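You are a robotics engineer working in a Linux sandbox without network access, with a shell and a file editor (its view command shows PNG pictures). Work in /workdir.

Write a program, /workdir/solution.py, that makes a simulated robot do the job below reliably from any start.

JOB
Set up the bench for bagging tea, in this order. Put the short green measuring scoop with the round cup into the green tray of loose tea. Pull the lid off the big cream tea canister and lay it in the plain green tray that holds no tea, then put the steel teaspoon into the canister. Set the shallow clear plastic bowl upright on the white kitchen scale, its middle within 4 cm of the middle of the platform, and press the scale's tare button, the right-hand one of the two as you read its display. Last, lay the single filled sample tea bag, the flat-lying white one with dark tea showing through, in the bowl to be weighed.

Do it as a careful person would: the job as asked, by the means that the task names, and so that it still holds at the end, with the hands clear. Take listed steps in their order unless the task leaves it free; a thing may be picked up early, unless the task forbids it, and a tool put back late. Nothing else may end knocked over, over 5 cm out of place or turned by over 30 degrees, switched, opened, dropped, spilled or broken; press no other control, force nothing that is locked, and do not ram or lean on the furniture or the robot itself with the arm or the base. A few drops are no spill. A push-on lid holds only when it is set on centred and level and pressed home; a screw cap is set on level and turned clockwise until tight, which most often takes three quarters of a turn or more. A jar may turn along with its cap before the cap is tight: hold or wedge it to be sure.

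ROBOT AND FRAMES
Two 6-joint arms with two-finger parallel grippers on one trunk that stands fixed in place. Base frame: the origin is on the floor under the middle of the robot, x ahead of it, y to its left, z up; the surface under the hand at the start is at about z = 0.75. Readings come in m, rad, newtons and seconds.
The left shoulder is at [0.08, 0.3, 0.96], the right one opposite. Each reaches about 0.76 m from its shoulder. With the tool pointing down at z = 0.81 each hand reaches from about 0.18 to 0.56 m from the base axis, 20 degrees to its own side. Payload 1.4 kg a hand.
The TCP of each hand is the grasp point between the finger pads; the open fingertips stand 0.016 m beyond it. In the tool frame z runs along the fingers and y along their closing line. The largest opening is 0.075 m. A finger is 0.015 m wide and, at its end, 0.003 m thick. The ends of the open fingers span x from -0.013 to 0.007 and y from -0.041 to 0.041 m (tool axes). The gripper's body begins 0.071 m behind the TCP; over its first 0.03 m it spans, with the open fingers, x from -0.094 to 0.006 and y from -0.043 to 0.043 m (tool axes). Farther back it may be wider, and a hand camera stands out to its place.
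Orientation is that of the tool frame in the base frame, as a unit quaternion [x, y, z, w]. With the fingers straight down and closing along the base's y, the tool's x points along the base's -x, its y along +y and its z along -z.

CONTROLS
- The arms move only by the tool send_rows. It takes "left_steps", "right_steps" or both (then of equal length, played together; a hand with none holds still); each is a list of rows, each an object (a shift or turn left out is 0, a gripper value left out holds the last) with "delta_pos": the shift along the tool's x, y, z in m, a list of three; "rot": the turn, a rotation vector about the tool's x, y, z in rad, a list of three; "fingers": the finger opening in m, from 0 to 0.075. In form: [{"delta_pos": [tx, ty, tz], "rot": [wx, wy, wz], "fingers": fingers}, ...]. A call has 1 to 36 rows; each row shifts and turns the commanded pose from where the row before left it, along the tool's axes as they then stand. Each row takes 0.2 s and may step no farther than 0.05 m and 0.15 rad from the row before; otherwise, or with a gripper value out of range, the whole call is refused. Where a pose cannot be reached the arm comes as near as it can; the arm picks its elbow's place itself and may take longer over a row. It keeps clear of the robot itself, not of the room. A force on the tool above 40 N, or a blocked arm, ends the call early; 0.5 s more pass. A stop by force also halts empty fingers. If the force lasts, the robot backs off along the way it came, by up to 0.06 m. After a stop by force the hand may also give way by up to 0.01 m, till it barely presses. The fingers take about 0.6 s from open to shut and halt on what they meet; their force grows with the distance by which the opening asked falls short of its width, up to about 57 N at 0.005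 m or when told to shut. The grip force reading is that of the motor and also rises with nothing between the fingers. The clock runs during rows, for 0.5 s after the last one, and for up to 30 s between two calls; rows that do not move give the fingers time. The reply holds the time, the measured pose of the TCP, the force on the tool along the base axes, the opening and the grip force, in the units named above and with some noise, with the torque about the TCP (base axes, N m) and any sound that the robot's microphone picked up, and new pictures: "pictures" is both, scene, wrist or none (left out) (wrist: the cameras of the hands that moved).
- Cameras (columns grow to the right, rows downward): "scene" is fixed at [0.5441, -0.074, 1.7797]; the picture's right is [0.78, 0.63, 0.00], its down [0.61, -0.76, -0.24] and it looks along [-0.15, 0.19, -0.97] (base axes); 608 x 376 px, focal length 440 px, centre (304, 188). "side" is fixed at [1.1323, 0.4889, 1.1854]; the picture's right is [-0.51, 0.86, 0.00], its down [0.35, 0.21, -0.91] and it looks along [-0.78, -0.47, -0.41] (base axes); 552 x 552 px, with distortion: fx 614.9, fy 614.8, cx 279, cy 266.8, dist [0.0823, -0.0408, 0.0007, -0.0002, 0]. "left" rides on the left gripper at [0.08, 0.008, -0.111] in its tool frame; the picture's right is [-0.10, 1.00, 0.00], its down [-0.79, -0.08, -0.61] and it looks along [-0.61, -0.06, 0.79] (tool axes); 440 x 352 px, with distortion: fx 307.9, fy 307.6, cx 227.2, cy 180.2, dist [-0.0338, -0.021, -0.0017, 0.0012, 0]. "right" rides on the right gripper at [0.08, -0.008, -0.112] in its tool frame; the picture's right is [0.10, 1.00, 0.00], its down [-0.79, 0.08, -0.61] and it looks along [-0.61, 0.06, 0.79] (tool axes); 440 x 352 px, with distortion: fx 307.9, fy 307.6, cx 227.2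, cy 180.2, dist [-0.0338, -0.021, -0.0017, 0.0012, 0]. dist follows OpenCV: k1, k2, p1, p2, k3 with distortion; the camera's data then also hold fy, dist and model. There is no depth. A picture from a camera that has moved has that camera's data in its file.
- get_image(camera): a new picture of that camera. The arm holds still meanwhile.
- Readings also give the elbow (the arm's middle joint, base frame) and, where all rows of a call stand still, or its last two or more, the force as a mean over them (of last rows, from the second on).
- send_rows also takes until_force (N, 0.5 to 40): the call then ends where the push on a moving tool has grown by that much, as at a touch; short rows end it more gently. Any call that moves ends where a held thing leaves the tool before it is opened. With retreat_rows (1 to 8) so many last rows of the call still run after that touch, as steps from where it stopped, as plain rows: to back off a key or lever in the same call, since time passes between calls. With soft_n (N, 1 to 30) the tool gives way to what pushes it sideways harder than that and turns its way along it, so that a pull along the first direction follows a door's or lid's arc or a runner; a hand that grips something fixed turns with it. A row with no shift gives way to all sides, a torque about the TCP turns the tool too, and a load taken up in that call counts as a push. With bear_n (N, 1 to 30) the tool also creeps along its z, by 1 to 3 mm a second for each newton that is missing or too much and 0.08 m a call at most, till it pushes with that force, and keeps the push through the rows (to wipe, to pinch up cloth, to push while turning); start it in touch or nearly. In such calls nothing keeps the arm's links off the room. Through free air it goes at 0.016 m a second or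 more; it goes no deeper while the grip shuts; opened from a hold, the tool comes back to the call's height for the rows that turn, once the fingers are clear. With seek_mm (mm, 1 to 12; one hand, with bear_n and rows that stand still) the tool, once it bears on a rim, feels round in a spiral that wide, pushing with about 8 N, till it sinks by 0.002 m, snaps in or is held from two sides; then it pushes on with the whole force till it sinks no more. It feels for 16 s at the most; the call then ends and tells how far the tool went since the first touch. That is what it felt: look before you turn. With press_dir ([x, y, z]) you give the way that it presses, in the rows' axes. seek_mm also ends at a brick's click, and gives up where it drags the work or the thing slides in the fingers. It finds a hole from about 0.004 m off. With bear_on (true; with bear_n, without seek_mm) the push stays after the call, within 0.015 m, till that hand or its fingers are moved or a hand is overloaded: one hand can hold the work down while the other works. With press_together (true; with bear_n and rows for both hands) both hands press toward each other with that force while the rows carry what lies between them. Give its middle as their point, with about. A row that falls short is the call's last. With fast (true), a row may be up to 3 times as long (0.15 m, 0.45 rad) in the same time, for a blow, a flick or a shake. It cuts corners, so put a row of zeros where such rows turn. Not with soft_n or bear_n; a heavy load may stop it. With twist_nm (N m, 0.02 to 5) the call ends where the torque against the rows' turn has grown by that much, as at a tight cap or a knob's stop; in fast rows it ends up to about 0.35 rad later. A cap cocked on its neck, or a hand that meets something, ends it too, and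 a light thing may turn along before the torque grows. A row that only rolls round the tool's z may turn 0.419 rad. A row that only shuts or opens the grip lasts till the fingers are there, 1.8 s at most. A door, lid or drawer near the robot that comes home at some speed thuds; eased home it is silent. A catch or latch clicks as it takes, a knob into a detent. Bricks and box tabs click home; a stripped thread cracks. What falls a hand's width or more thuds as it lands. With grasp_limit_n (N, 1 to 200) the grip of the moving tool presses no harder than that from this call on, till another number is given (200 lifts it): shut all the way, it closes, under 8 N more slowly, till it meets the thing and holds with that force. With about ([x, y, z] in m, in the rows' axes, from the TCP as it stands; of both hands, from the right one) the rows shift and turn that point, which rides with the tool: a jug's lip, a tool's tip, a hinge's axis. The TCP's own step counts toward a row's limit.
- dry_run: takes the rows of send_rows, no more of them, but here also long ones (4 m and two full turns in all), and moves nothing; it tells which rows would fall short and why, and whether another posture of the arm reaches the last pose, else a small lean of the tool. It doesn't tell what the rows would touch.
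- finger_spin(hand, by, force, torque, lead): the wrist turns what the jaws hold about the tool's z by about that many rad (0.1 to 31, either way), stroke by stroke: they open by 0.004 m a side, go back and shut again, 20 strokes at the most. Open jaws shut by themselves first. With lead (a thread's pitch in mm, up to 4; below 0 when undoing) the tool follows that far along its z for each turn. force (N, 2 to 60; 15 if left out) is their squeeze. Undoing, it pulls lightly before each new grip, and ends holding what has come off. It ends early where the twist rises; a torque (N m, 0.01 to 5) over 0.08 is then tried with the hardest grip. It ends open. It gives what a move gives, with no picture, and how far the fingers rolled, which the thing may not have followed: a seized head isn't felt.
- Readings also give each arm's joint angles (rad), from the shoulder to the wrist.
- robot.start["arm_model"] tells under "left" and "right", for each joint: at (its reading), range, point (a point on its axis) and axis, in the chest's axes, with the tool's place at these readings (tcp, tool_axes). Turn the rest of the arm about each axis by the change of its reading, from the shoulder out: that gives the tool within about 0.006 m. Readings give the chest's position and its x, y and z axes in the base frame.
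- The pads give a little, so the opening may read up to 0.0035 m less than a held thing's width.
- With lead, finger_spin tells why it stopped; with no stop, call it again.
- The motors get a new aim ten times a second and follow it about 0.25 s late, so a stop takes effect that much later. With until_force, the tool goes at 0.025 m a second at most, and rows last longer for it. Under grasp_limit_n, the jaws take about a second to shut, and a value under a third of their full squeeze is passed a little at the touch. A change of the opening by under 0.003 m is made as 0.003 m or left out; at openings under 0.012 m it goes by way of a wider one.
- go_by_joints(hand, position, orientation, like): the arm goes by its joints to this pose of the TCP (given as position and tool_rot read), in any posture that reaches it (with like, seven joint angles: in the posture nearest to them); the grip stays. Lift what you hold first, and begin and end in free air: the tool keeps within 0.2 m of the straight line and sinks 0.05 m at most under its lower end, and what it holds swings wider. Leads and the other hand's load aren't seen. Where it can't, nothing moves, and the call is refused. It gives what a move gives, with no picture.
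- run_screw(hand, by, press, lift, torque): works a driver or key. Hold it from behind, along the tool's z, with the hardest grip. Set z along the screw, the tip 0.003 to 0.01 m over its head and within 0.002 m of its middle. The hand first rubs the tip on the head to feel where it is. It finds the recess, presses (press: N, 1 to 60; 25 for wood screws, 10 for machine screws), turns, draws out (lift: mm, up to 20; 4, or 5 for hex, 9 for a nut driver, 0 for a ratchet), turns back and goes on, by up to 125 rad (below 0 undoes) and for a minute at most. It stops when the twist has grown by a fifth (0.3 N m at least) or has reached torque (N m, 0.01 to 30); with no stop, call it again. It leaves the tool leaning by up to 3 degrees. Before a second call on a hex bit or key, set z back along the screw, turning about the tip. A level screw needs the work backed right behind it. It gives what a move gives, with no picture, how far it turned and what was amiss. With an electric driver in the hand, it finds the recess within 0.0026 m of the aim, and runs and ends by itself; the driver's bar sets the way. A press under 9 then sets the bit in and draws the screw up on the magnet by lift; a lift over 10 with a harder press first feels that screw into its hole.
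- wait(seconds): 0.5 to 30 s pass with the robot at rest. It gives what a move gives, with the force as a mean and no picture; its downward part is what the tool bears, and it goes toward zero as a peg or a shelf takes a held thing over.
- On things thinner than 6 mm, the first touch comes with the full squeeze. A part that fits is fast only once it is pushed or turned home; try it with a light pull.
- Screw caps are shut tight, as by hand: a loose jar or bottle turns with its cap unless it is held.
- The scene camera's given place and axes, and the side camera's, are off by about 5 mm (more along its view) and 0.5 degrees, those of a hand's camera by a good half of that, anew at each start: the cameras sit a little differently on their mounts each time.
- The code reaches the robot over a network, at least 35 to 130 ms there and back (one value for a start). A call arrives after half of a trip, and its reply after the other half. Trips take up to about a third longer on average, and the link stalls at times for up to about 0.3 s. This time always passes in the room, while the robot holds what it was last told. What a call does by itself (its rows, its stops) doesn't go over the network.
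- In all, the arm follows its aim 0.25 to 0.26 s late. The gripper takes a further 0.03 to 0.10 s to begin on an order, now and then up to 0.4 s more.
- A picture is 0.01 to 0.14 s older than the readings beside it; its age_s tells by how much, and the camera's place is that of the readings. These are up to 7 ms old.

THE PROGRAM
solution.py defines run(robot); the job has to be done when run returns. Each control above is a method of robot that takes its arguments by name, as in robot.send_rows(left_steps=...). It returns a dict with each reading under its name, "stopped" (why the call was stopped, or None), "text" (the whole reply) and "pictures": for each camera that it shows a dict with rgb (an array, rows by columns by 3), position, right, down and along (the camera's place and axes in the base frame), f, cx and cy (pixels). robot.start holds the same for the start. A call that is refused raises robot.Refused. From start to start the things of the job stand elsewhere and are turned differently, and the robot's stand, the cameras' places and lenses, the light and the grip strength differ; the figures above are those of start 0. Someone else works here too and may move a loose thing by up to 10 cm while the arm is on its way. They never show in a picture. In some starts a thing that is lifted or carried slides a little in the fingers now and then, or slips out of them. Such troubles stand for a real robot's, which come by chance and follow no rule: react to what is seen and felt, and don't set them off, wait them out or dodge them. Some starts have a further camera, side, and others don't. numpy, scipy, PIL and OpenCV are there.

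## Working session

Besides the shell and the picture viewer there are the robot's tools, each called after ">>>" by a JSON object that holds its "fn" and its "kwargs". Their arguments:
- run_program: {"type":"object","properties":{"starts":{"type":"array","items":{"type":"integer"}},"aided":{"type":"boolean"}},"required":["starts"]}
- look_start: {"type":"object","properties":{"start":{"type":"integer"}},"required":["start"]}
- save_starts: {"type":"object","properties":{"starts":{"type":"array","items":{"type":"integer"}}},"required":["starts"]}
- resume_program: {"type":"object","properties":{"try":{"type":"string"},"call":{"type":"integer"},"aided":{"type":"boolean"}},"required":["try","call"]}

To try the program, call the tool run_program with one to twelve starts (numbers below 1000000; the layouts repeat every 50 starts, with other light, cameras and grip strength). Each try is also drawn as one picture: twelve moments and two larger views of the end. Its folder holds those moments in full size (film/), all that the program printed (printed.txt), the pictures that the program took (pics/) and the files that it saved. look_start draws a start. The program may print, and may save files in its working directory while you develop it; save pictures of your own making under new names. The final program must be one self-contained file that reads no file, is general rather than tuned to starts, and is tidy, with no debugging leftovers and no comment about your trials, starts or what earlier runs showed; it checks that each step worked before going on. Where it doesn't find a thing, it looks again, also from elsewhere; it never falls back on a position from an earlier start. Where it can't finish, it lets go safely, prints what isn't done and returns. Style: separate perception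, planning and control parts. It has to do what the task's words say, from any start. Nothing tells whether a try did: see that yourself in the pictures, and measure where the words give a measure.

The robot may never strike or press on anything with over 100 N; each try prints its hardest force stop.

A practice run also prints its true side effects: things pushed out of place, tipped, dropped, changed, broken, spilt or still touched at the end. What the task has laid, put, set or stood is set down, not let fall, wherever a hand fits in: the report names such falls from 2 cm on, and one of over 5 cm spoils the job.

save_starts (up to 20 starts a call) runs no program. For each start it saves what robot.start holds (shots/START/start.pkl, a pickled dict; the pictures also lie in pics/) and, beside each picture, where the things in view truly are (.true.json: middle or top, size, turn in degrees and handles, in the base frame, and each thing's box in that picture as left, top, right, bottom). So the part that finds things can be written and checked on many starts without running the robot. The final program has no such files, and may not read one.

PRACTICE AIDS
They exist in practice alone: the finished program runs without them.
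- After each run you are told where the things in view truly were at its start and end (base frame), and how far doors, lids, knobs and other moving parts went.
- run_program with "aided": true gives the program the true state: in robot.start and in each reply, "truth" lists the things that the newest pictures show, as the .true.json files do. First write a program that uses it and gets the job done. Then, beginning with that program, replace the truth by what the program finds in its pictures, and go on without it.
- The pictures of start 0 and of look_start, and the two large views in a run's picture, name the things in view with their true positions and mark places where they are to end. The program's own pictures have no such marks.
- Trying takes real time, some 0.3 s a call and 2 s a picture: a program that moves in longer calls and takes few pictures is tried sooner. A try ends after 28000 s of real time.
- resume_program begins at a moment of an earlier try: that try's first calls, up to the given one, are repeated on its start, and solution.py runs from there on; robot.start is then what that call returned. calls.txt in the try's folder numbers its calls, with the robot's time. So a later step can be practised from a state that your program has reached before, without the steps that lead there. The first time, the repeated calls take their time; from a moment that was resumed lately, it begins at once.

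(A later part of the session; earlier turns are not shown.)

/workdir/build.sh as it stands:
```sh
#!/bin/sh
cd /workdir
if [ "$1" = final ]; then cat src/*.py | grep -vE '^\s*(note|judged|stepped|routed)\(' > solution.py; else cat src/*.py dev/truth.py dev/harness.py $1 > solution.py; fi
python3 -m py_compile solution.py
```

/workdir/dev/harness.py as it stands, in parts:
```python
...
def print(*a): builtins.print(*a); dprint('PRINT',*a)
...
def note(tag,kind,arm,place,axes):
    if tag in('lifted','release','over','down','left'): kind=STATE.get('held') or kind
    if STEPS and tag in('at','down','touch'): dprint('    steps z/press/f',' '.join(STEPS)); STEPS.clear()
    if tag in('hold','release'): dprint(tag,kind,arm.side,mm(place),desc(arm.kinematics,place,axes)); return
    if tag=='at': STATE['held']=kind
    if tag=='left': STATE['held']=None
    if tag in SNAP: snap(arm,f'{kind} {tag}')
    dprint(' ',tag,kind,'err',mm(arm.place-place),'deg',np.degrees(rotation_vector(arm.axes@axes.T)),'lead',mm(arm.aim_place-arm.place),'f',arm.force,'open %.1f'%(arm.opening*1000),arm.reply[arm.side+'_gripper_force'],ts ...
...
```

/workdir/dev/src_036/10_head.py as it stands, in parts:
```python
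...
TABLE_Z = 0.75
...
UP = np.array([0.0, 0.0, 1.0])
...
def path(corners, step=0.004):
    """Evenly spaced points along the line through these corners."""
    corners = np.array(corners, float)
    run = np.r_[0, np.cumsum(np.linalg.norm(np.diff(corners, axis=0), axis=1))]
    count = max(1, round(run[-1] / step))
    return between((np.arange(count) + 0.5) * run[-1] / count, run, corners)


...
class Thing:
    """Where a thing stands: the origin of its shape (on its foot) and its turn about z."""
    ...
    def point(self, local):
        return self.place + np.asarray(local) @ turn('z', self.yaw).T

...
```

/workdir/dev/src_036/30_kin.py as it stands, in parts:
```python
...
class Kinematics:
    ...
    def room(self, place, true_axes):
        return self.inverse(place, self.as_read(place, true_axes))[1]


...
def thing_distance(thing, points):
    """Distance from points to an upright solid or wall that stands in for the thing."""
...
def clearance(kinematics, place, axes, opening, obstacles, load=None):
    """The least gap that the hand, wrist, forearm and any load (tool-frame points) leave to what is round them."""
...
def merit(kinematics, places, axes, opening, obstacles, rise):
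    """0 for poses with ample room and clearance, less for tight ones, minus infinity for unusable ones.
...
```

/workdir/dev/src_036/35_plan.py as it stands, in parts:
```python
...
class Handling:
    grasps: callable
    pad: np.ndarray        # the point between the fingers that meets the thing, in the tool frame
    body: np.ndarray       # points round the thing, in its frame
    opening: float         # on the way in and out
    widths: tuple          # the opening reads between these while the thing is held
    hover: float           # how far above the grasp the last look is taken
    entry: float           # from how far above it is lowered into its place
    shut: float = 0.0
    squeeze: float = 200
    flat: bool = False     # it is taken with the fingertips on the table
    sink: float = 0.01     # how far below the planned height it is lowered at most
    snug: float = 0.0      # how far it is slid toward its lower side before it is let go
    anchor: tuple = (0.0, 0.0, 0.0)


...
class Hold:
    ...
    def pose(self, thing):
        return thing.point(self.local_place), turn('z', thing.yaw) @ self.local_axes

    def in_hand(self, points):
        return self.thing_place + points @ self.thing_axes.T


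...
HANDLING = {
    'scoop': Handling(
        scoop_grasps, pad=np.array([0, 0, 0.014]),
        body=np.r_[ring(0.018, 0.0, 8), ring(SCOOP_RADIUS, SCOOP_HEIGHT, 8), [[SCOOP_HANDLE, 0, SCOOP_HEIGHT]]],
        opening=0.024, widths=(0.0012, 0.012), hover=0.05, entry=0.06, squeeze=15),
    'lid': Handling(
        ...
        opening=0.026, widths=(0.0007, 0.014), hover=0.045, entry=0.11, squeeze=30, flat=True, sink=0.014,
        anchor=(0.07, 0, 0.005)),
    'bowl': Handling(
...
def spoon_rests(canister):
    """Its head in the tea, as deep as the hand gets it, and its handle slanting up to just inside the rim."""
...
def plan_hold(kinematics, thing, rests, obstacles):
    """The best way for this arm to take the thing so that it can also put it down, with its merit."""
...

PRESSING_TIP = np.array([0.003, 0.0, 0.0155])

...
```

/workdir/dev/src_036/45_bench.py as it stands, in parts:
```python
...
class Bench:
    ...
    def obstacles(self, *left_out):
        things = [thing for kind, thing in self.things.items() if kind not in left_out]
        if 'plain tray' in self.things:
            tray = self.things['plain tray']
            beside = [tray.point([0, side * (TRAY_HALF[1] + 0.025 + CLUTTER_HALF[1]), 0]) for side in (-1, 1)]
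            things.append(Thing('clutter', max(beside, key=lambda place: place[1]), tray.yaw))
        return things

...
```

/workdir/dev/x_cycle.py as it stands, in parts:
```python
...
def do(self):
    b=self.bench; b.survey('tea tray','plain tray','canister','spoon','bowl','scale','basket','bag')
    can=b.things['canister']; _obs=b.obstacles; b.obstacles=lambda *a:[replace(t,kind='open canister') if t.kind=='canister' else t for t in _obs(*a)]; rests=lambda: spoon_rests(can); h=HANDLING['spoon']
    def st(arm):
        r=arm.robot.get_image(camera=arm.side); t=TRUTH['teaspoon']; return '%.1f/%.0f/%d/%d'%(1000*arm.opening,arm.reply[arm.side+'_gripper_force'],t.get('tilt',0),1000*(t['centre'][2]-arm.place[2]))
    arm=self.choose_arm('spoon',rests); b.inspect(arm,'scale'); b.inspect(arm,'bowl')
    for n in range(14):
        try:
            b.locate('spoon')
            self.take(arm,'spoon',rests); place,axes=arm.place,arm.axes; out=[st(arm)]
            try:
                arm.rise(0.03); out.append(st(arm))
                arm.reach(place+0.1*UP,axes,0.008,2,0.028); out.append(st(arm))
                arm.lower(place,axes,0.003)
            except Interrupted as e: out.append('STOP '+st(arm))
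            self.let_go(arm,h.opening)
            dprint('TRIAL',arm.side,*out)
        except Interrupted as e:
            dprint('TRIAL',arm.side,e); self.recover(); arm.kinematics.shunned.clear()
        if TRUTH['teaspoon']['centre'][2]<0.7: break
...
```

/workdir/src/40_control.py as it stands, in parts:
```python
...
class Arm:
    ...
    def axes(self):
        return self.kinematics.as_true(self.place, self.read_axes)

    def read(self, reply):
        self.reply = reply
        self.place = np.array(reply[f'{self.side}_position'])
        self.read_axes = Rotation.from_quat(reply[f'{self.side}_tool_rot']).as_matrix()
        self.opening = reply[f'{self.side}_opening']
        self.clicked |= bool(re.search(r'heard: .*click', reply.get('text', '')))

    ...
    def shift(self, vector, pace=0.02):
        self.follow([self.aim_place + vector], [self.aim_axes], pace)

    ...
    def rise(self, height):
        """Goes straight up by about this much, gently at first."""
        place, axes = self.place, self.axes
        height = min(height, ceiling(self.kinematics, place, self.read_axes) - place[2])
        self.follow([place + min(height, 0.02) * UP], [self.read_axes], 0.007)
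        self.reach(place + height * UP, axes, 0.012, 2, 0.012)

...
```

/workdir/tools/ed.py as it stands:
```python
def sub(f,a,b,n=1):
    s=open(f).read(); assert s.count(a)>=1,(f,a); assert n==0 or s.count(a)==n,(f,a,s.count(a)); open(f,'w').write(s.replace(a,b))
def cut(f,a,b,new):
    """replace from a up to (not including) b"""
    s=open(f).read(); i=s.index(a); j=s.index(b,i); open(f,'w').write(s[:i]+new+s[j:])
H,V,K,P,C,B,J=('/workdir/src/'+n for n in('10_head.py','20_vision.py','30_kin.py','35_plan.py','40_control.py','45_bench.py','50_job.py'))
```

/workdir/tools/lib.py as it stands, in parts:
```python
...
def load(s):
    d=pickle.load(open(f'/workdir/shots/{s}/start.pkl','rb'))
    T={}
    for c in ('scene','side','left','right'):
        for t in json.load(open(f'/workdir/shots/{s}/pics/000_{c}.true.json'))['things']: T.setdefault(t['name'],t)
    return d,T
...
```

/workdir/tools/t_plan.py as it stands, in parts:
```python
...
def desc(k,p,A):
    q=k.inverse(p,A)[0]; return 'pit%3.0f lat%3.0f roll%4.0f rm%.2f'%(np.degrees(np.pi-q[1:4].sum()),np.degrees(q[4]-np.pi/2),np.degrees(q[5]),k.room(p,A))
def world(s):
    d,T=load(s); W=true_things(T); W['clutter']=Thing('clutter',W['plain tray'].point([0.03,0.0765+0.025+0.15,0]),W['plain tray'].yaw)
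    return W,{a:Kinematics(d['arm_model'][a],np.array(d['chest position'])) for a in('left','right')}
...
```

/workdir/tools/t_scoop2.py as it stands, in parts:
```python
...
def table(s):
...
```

```bash
cd /workdir && cp -r src dev/src_046 && python3 - <<'EOF'
exec(open('/workdir/tools/ed.py').read())
sub(P,"""    snug: float = 0.0      # how far it is slid toward its lower side before it is let go
""","""    snug: float = 0.0      # how far it is slid toward its lower side before it is let go
    inward: float = 0.0    # how far it is brought in from the bench's edge before it is raised
""")
sub(P,"""        anchor=(0.07, 0, 0.005)),""","""        inward=0.035, anchor=(0.07, 0, 0.005)),""")
sub(P,"""PRESSING_TIP =""",'''def plan_inward(kinematics, handling, place, axes, load, obstacles):
    """The longest shift of the hand away from the bench's edge that keeps its load above bare table."""
    shifts = np.linspace(0, handling.inward, 8)[:, None] * [1, 0, 0]
    shadows = (place + shifts[:, None] + load @ axes.T) * [1, 1, 0] + TABLE_Z * UP
    allowed = merit(kinematics, place + shifts, np.tile(axes, (8, 1, 1)), handling.opening, obstacles, 0.08) > -0.4
    for thing in obstacles:
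        allowed &= thing_distance(thing, shadows).min(1) > 0.022
    return shifts[np.r_[~allowed[1:], True].argmax()]


PRESSING_TIP =''')
sub(J,"""        arm.rise(0.03)
        note('lifted', target, arm, arm.place, arm.axes)
""","""        arm.rise(0.03)
        if handling.inward:
            arm.shift(plan_inward(arm.kinematics, handling, arm.place, arm.axes, arm.load, bench.obstacles()), 0.01)
        note('lifted', target, arm, arm.place, arm.axes)
""")
EOF
sed -n 1,60p tools/t_plan.py
```

```text
from lib import *
def desc(k,p,A):
    q=k.inverse(p,A)[0]; return 'pit%3.0f lat%3.0f roll%4.0f rm%.2f'%(np.degrees(np.pi-q[1:4].sum()),np.degrees(q[4]-np.pi/2),np.degrees(q[5]),k.room(p,A))
def world(s):
    d,T=load(s); W=true_things(T); W['clutter']=Thing('clutter',W['plain tray'].point([0.03,0.0765+0.025+0.15,0]),W['plain tray'].yaw)
    return W,{a:Kinematics(d['arm_model'][a],np.array(d['chest position'])) for a in('left','right')}
def one(s,which):
    W,K=world(s)
    for kind in('scoop','lid','spoon','bowl','tare','bag'):
        if kind=='lid': W['canister']=Thing('open canister',W['canister'].place); W['lid'].place[2]=0.836
        if kind=='tare': W['bowl']=Thing('bowl',bowl_rests(W['scale'],[W['basket'],W['tea tray']]).spots[0])
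        obs=[t for n,t in W.items() if n!=kind and (n!='lid' or kind!='scoop') and not(kind=='tare' and n=='scale')]; t0=time.time()
        if kind in which:
          if kind=='tare':
            v,a,h=max(((lambda r:(r[0],a,r[1]))(plan_press(k,W['scale'],obs)) for a,k in K.items()),key=lambda r:r[0]); p,A=h.pose(W['scale'])
            print(s,kind,a[0],'%.2f'%v,desc(K[a],p,A),'cl%.0f'%(1000*clearance(K[a],p,A,0,obs)))
          else:
            rests={'scoop':lambda:scoop_rests(W['tea tray'],np.array([1,1,1,.5,.5,.5])),'lid':lambda:lid_rests(W['plain tray']),'spoon':lambda:spoon_rests(W['canister']),'bowl':lambda:bowl_rests(W['scale'],[W['basket'],W['tea tray']]),'bag':lambda:bag_rests(W['bowl'])}[kind]()
            v,a,h=max(((lambda r:(r[0],a,r[1]))(plan_hold(k,W[kind],rests,obs)) for a,k in K.items()),key=lambda r:r[0])
            if h is None: print(s,kind,'NONE',W[kind]); continue
            H=HANDLING[kind]; p,A=h.pose(W[kind]); v2,p2,A2=plan_release(K[a],H,h,rests,obs)
            print(s,kind,a[0],'%.2f'%v,'y%4.0f'%np.degrees(W[kind].yaw),desc(K[a],p,A),'cl%.0f'%(1000*clearance(K[a],p,A,H.opening,obs)),'|',desc(K[a],p2,A2),'cl%.0f'%(1000*clearance(K[a],p2,A2,H.opening,obs)),'tilt%.0f'%np.degrees(np.arccos(min(1,(A2@h.thing_axes)[2,2]))),'%.1fs'%(time.time()-t0))
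        if kind in('scoop','lid','spoon'): del W[kind]
if __name__=='__main__':
    for s in eval(sys.argv[1]): one(s,sys.argv[2].split(','))
```

```bash
cd /workdir && head -20 tools/lib.py && cat > tools/t_inward.py <<'EOF'
from t_plan import *
for s in range(40):
    W,K=world(s); W['canister']=Thing('open canister',W['canister'].place); del W['lid'],W['scoop']
    obs=[t for n,t in W.items() if n!='spoon']; H=HANDLING['spoon']
    v,a,h=max(((lambda r:(r[0],a,r[1]))(plan_hold(k,W['spoon'],spoon_rests(W['canister']),obs)) for a,k in K.items()),key=lambda r:r[0])
    p,A=h.pose(W['spoon']); sh=plan_inward(K[a],H,p+0.03*UP,A,h.in_hand(H.body),obs)
    edge=W['bowl'].place[0]-0.075; pts=W['spoon'].point(H.body)
    print(s,a[0],'yaw%4.0f'%np.degrees(W['spoon'].yaw),'tilt%3.0f'%np.degrees(np.arcsin(abs(A[2,1]))),'from edge %3.0f'%(1000*(W['spoon'].place[0]-edge)),'shift %2.0f'%(1000*sh[0]),'near',min(('%.3f'%thing_distance(t,pts*[1,1,0]+TABLE_Z*UP).min(),t.kind) for t in obs))
EOF
./build.sh && cd tools && python3 t_inward.py
```

```text
import pickle, json, sys, os, glob, time, numpy as np, cv2
sys.path.insert(0,'/workdir/tools')
from sheet import sheet
np.set_printoptions(precision=3,suppress=True,linewidth=200)
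for _f in sorted(glob.glob('/workdir/src/*.py')): exec(compile(open(_f).read(),_f,'exec'))
def routed(*a): pass
def judged(*a): pass
def load(s):
    d=pickle.load(open(f'/workdir/shots/{s}/start.pkl','rb'))
    T={}
    for c in ('scene','side','left','right'):
        for t in json.load(open(f'/workdir/shots/{s}/pics/000_{c}.true.json'))['things']: T.setdefault(t['name'],t)
    return d,T
exec(open('/workdir/dev/truth.py').read())
def draw(view,things,s=1.5):
    im=view.rgb[:,:,::-1].copy(); im[view.clear<0.5]=im[view.clear<0.5]//2+np.array([60,0,0],np.uint8)
    im=cv2.resize(im,None,fx=s,fy=s,interpolation=cv2.INTER_CUBIC)
    for t in things:
        for o in LOOKS[t.kind].outlines:
            uv=view.project(t.point(o.points))
0 l yaw  89 tilt  0 from edge  22 shift 15 near ('0.030', 'bag')
1 l yaw  74 tilt  8 from edge  32 shift 15 near ('0.026', 'bowl')
2 l yaw   0 tilt  0 from edge  55 shift  0 near ('0.003', 'scale')
3 l yaw   0 tilt  0 from edge  55 shift  0 near ('0.003', 'scale')
4 l yaw   0 tilt  0 from edge  55 shift  0 near ('0.003', 'scale')
5 r yaw  63 tilt  0 from edge  42 shift  0 near ('0.021', 'bowl')
6 r yaw  83 tilt  0 from edge  22 shift 25 near ('0.030', 'bowl')
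7 l yaw   0 tilt  0 from edge  55 shift  0 near ('0.003', 'scale')
8 r yaw -94 tilt  0 from edge  45 shift 35 near ('0.022', 'bag')
9 r yaw-104 tilt  0 from edge  46 shift  0 near ('0.020', 'bag')
10 l yaw   0 tilt  0 from edge  55 shift  0 near ('0.003', 'scale')
11 l yaw  62 tilt  8 from edge  34 shift 25 near ('0.026', 'bowl')
12 l yaw   0 tilt  0 from edge  55 shift  0 near ('0.003', 'scale')
13 r yaw  94 tilt  0 from edge  59 shift 10 near ('0.027', 'bag')
14 r yaw  81 tilt  0 from edge  27 shift 20 near ('0.028', 'bag')
15 r yaw-113 tilt  0 from edge  29 shift 35 near ('0.025', 'bowl')
16 l yaw  82 tilt  0 from edge  31 shift  0 near ('0.021', 'bag')
17 l yaw 102 tilt  0 from edge  53 shift  5 near ('0.027', 'bag')
18 r yaw-118 tilt  0 from edge  33 shift 35 near ('0.038', 'bowl')
19 l yaw   0 tilt  0 from edge  55 shift  0 near ('0.003', 'scale')
20 r yaw-103 tilt  0 from edge  29 shift  0 near ('0.023', 'bag')
21 l yaw   0 tilt  0 from edge  55 shift  0 near ('0.003', 'scale')
22 l yaw   0 tilt  0 from edge  55 shift  0 near ('0.003', 'scale')
23 l yaw   0 tilt  0 from edge  55 shift  0 near ('0.003', 'scale')
24 r yaw -87 tilt  0 from edge  37 shift  0 near ('0.017', 'bag')
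25 l yaw  85 tilt  0 from edge  60 shift 10 near ('0.025', 'bag')
26 r yaw -97 tilt  0 from edge  51 shift 30 near ('0.023', 'bag')
27 l yaw   0 tilt  0 from edge  55 shift  0 near ('0.003', 'scale')
28 r yaw -81 tilt  0 from edge  31 shift 35 near ('0.030', 'bag')
29 r yaw 100 tilt  8 from edge  56 shift  5 near ('0.022', 'bag')
30 l yaw   0 tilt  0 from edge  55 shift  0 near ('0.003', 'scale')
31 r yaw 102 tilt  0 from edge  42 shift 15 near ('0.022', 'bag')
32 l yaw   0 tilt  0 from edge  55 shift  0 near ('0.003', 'scale')
33 r yaw -85 tilt  0 from edge  60 shift  0 near ('0.017', 'bag')
34 l yaw   0 tilt  0 from edge  55 shift  0 near ('0.003', 'scale')
35 l yaw   0 tilt  0 from edge  55 shift  0 near ('0.003', 'scale')
36 r yaw  83 tilt  0 from edge  56 shift  0 near ('0.017', 'bag')
37 l yaw   0 tilt  0 from edge  55 shift  0 near ('0.003', 'scale')
38 r yaw-101 tilt  0 from edge  23 shift 10 near ('0.028', 'bag')
39 l yaw   0 tilt  0 from edge  55 shift  0 near ('0.003', 'scale')
```

```bash
cd /workdir && python3 - <<'EOF'
exec(open('/workdir/tools/ed.py').read())
sub(P,"""        allowed &= thing_distance(thing, shadows).min(1) > 0.022
""","""        allowed &= (thing_distance(thing, shadows).min(1) > 0.01) & (thing_distance(thing, shadows.mean(1)) > 0.055)
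""")
sub(P,"that keeps its load above bare table.","that keeps its load well above bare table.")
sub(P,"that keeps its load well above bare table.","that keeps bare table round its load.")
EOF
./build.sh && cd tools && python3 t_inward.py | grep -v "yaw   0" | cut -c1-42
```

```text
0 l yaw  89 tilt  0 from edge  22 shift 15
1 l yaw  74 tilt  8 from edge  32 shift 15
5 r yaw  63 tilt  0 from edge  42 shift 15
6 r yaw  83 tilt  0 from edge  22 shift 35
8 r yaw -94 tilt  0 from edge  45 shift 15
9 r yaw-104 tilt  0 from edge  46 shift 15
11 l yaw  62 tilt  8 from edge  34 shift 2
13 r yaw  94 tilt  0 from edge  59 shift  
14 r yaw  81 tilt  0 from edge  27 shift 3
15 r yaw-113 tilt  0 from edge  29 shift 2
16 l yaw  82 tilt  0 from edge  31 shift 2
17 l yaw 102 tilt  0 from edge  53 shift  
18 r yaw-118 tilt  0 from edge  33 shift 2
20 r yaw-103 tilt  0 from edge  29 shift 3
24 r yaw -87 tilt  0 from edge  37 shift 2
25 l yaw  85 tilt  0 from edge  60 shift  
26 r yaw -97 tilt  0 from edge  51 shift  
28 r yaw -81 tilt  0 from edge  31 shift 2
29 r yaw 100 tilt  8 from edge  56 shift  
31 r yaw 102 tilt  0 from edge  42 shift 1
33 r yaw -85 tilt  0 from edge  60 shift  
36 r yaw  83 tilt  0 from edge  56 shift  
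38 r yaw-101 tilt  0 from edge  23 shift 3
```

```bash
cd /workdir/tools && cat > /tmp/t.py <<'EOF'
import sys; sys.path.insert(0,'/workdir/tools')
from t_plan import *
for s in (0,1,16):
    W,K=world(s); W['canister']=Thing('open canister',W['canister'].place); del W['lid'],W['scoop']
    obs=[t for n,t in W.items() if n!='spoon']; H=HANDLING['spoon']
    v,a,h=max(((lambda r:(r[0],a,r[1]))(plan_hold(k,W['spoon'],spoon_rests(W['canister']),obs)) for a,k in K.items()),key=lambda r:r[0])
    p,A=h.pose(W['spoon']); p=p+0.03*UP; sh=np.linspace(0,0.035,8)[:,None]*[1,0,0]
    print(s,desc(K[a],p,A),merit(K[a],p+sh,np.tile(A,(8,1,1)),H.opening,obs,0.08),K[a].room(p+sh,np.tile(A,(8,1,1))),clearance(K[a],p+sh,np.tile(A,(8,1,1)),H.opening,obs))
EOF
python3 /tmp/t.py
```

```text
0 pit 12 lat -9 roll -37 rm0.40 [-0.197 -0.257 -0.317 -0.378 -0.44    -inf   -inf   -inf] [0.399 0.368 0.336 0.305 0.273 0.241 0.208 0.176] [0.056 0.051 0.046 0.041 0.037 0.032 0.028 0.024]
1 pit 15 lat -8 roll -57 rm0.41 [-0.173 -0.237 -0.302 -0.368 -0.434   -inf   -inf   -inf] [0.407 0.374 0.34  0.306 0.272 0.237 0.202 0.167] [0.057 0.057 0.057 0.055 0.051 0.046 0.042 0.038]
16 pit 20 lat-15 roll -36 rm0.43 [-0.113 -0.165 -0.219 -0.273 -0.327 -0.383 -0.439   -inf] [0.432 0.405 0.377 0.349 0.321 0.292 0.263 0.234] [0.039 0.039 0.039 0.038 0.033 0.028 0.024 0.019]
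```

```bash
cd /workdir && ./build.sh
```

```text
(no output)
```

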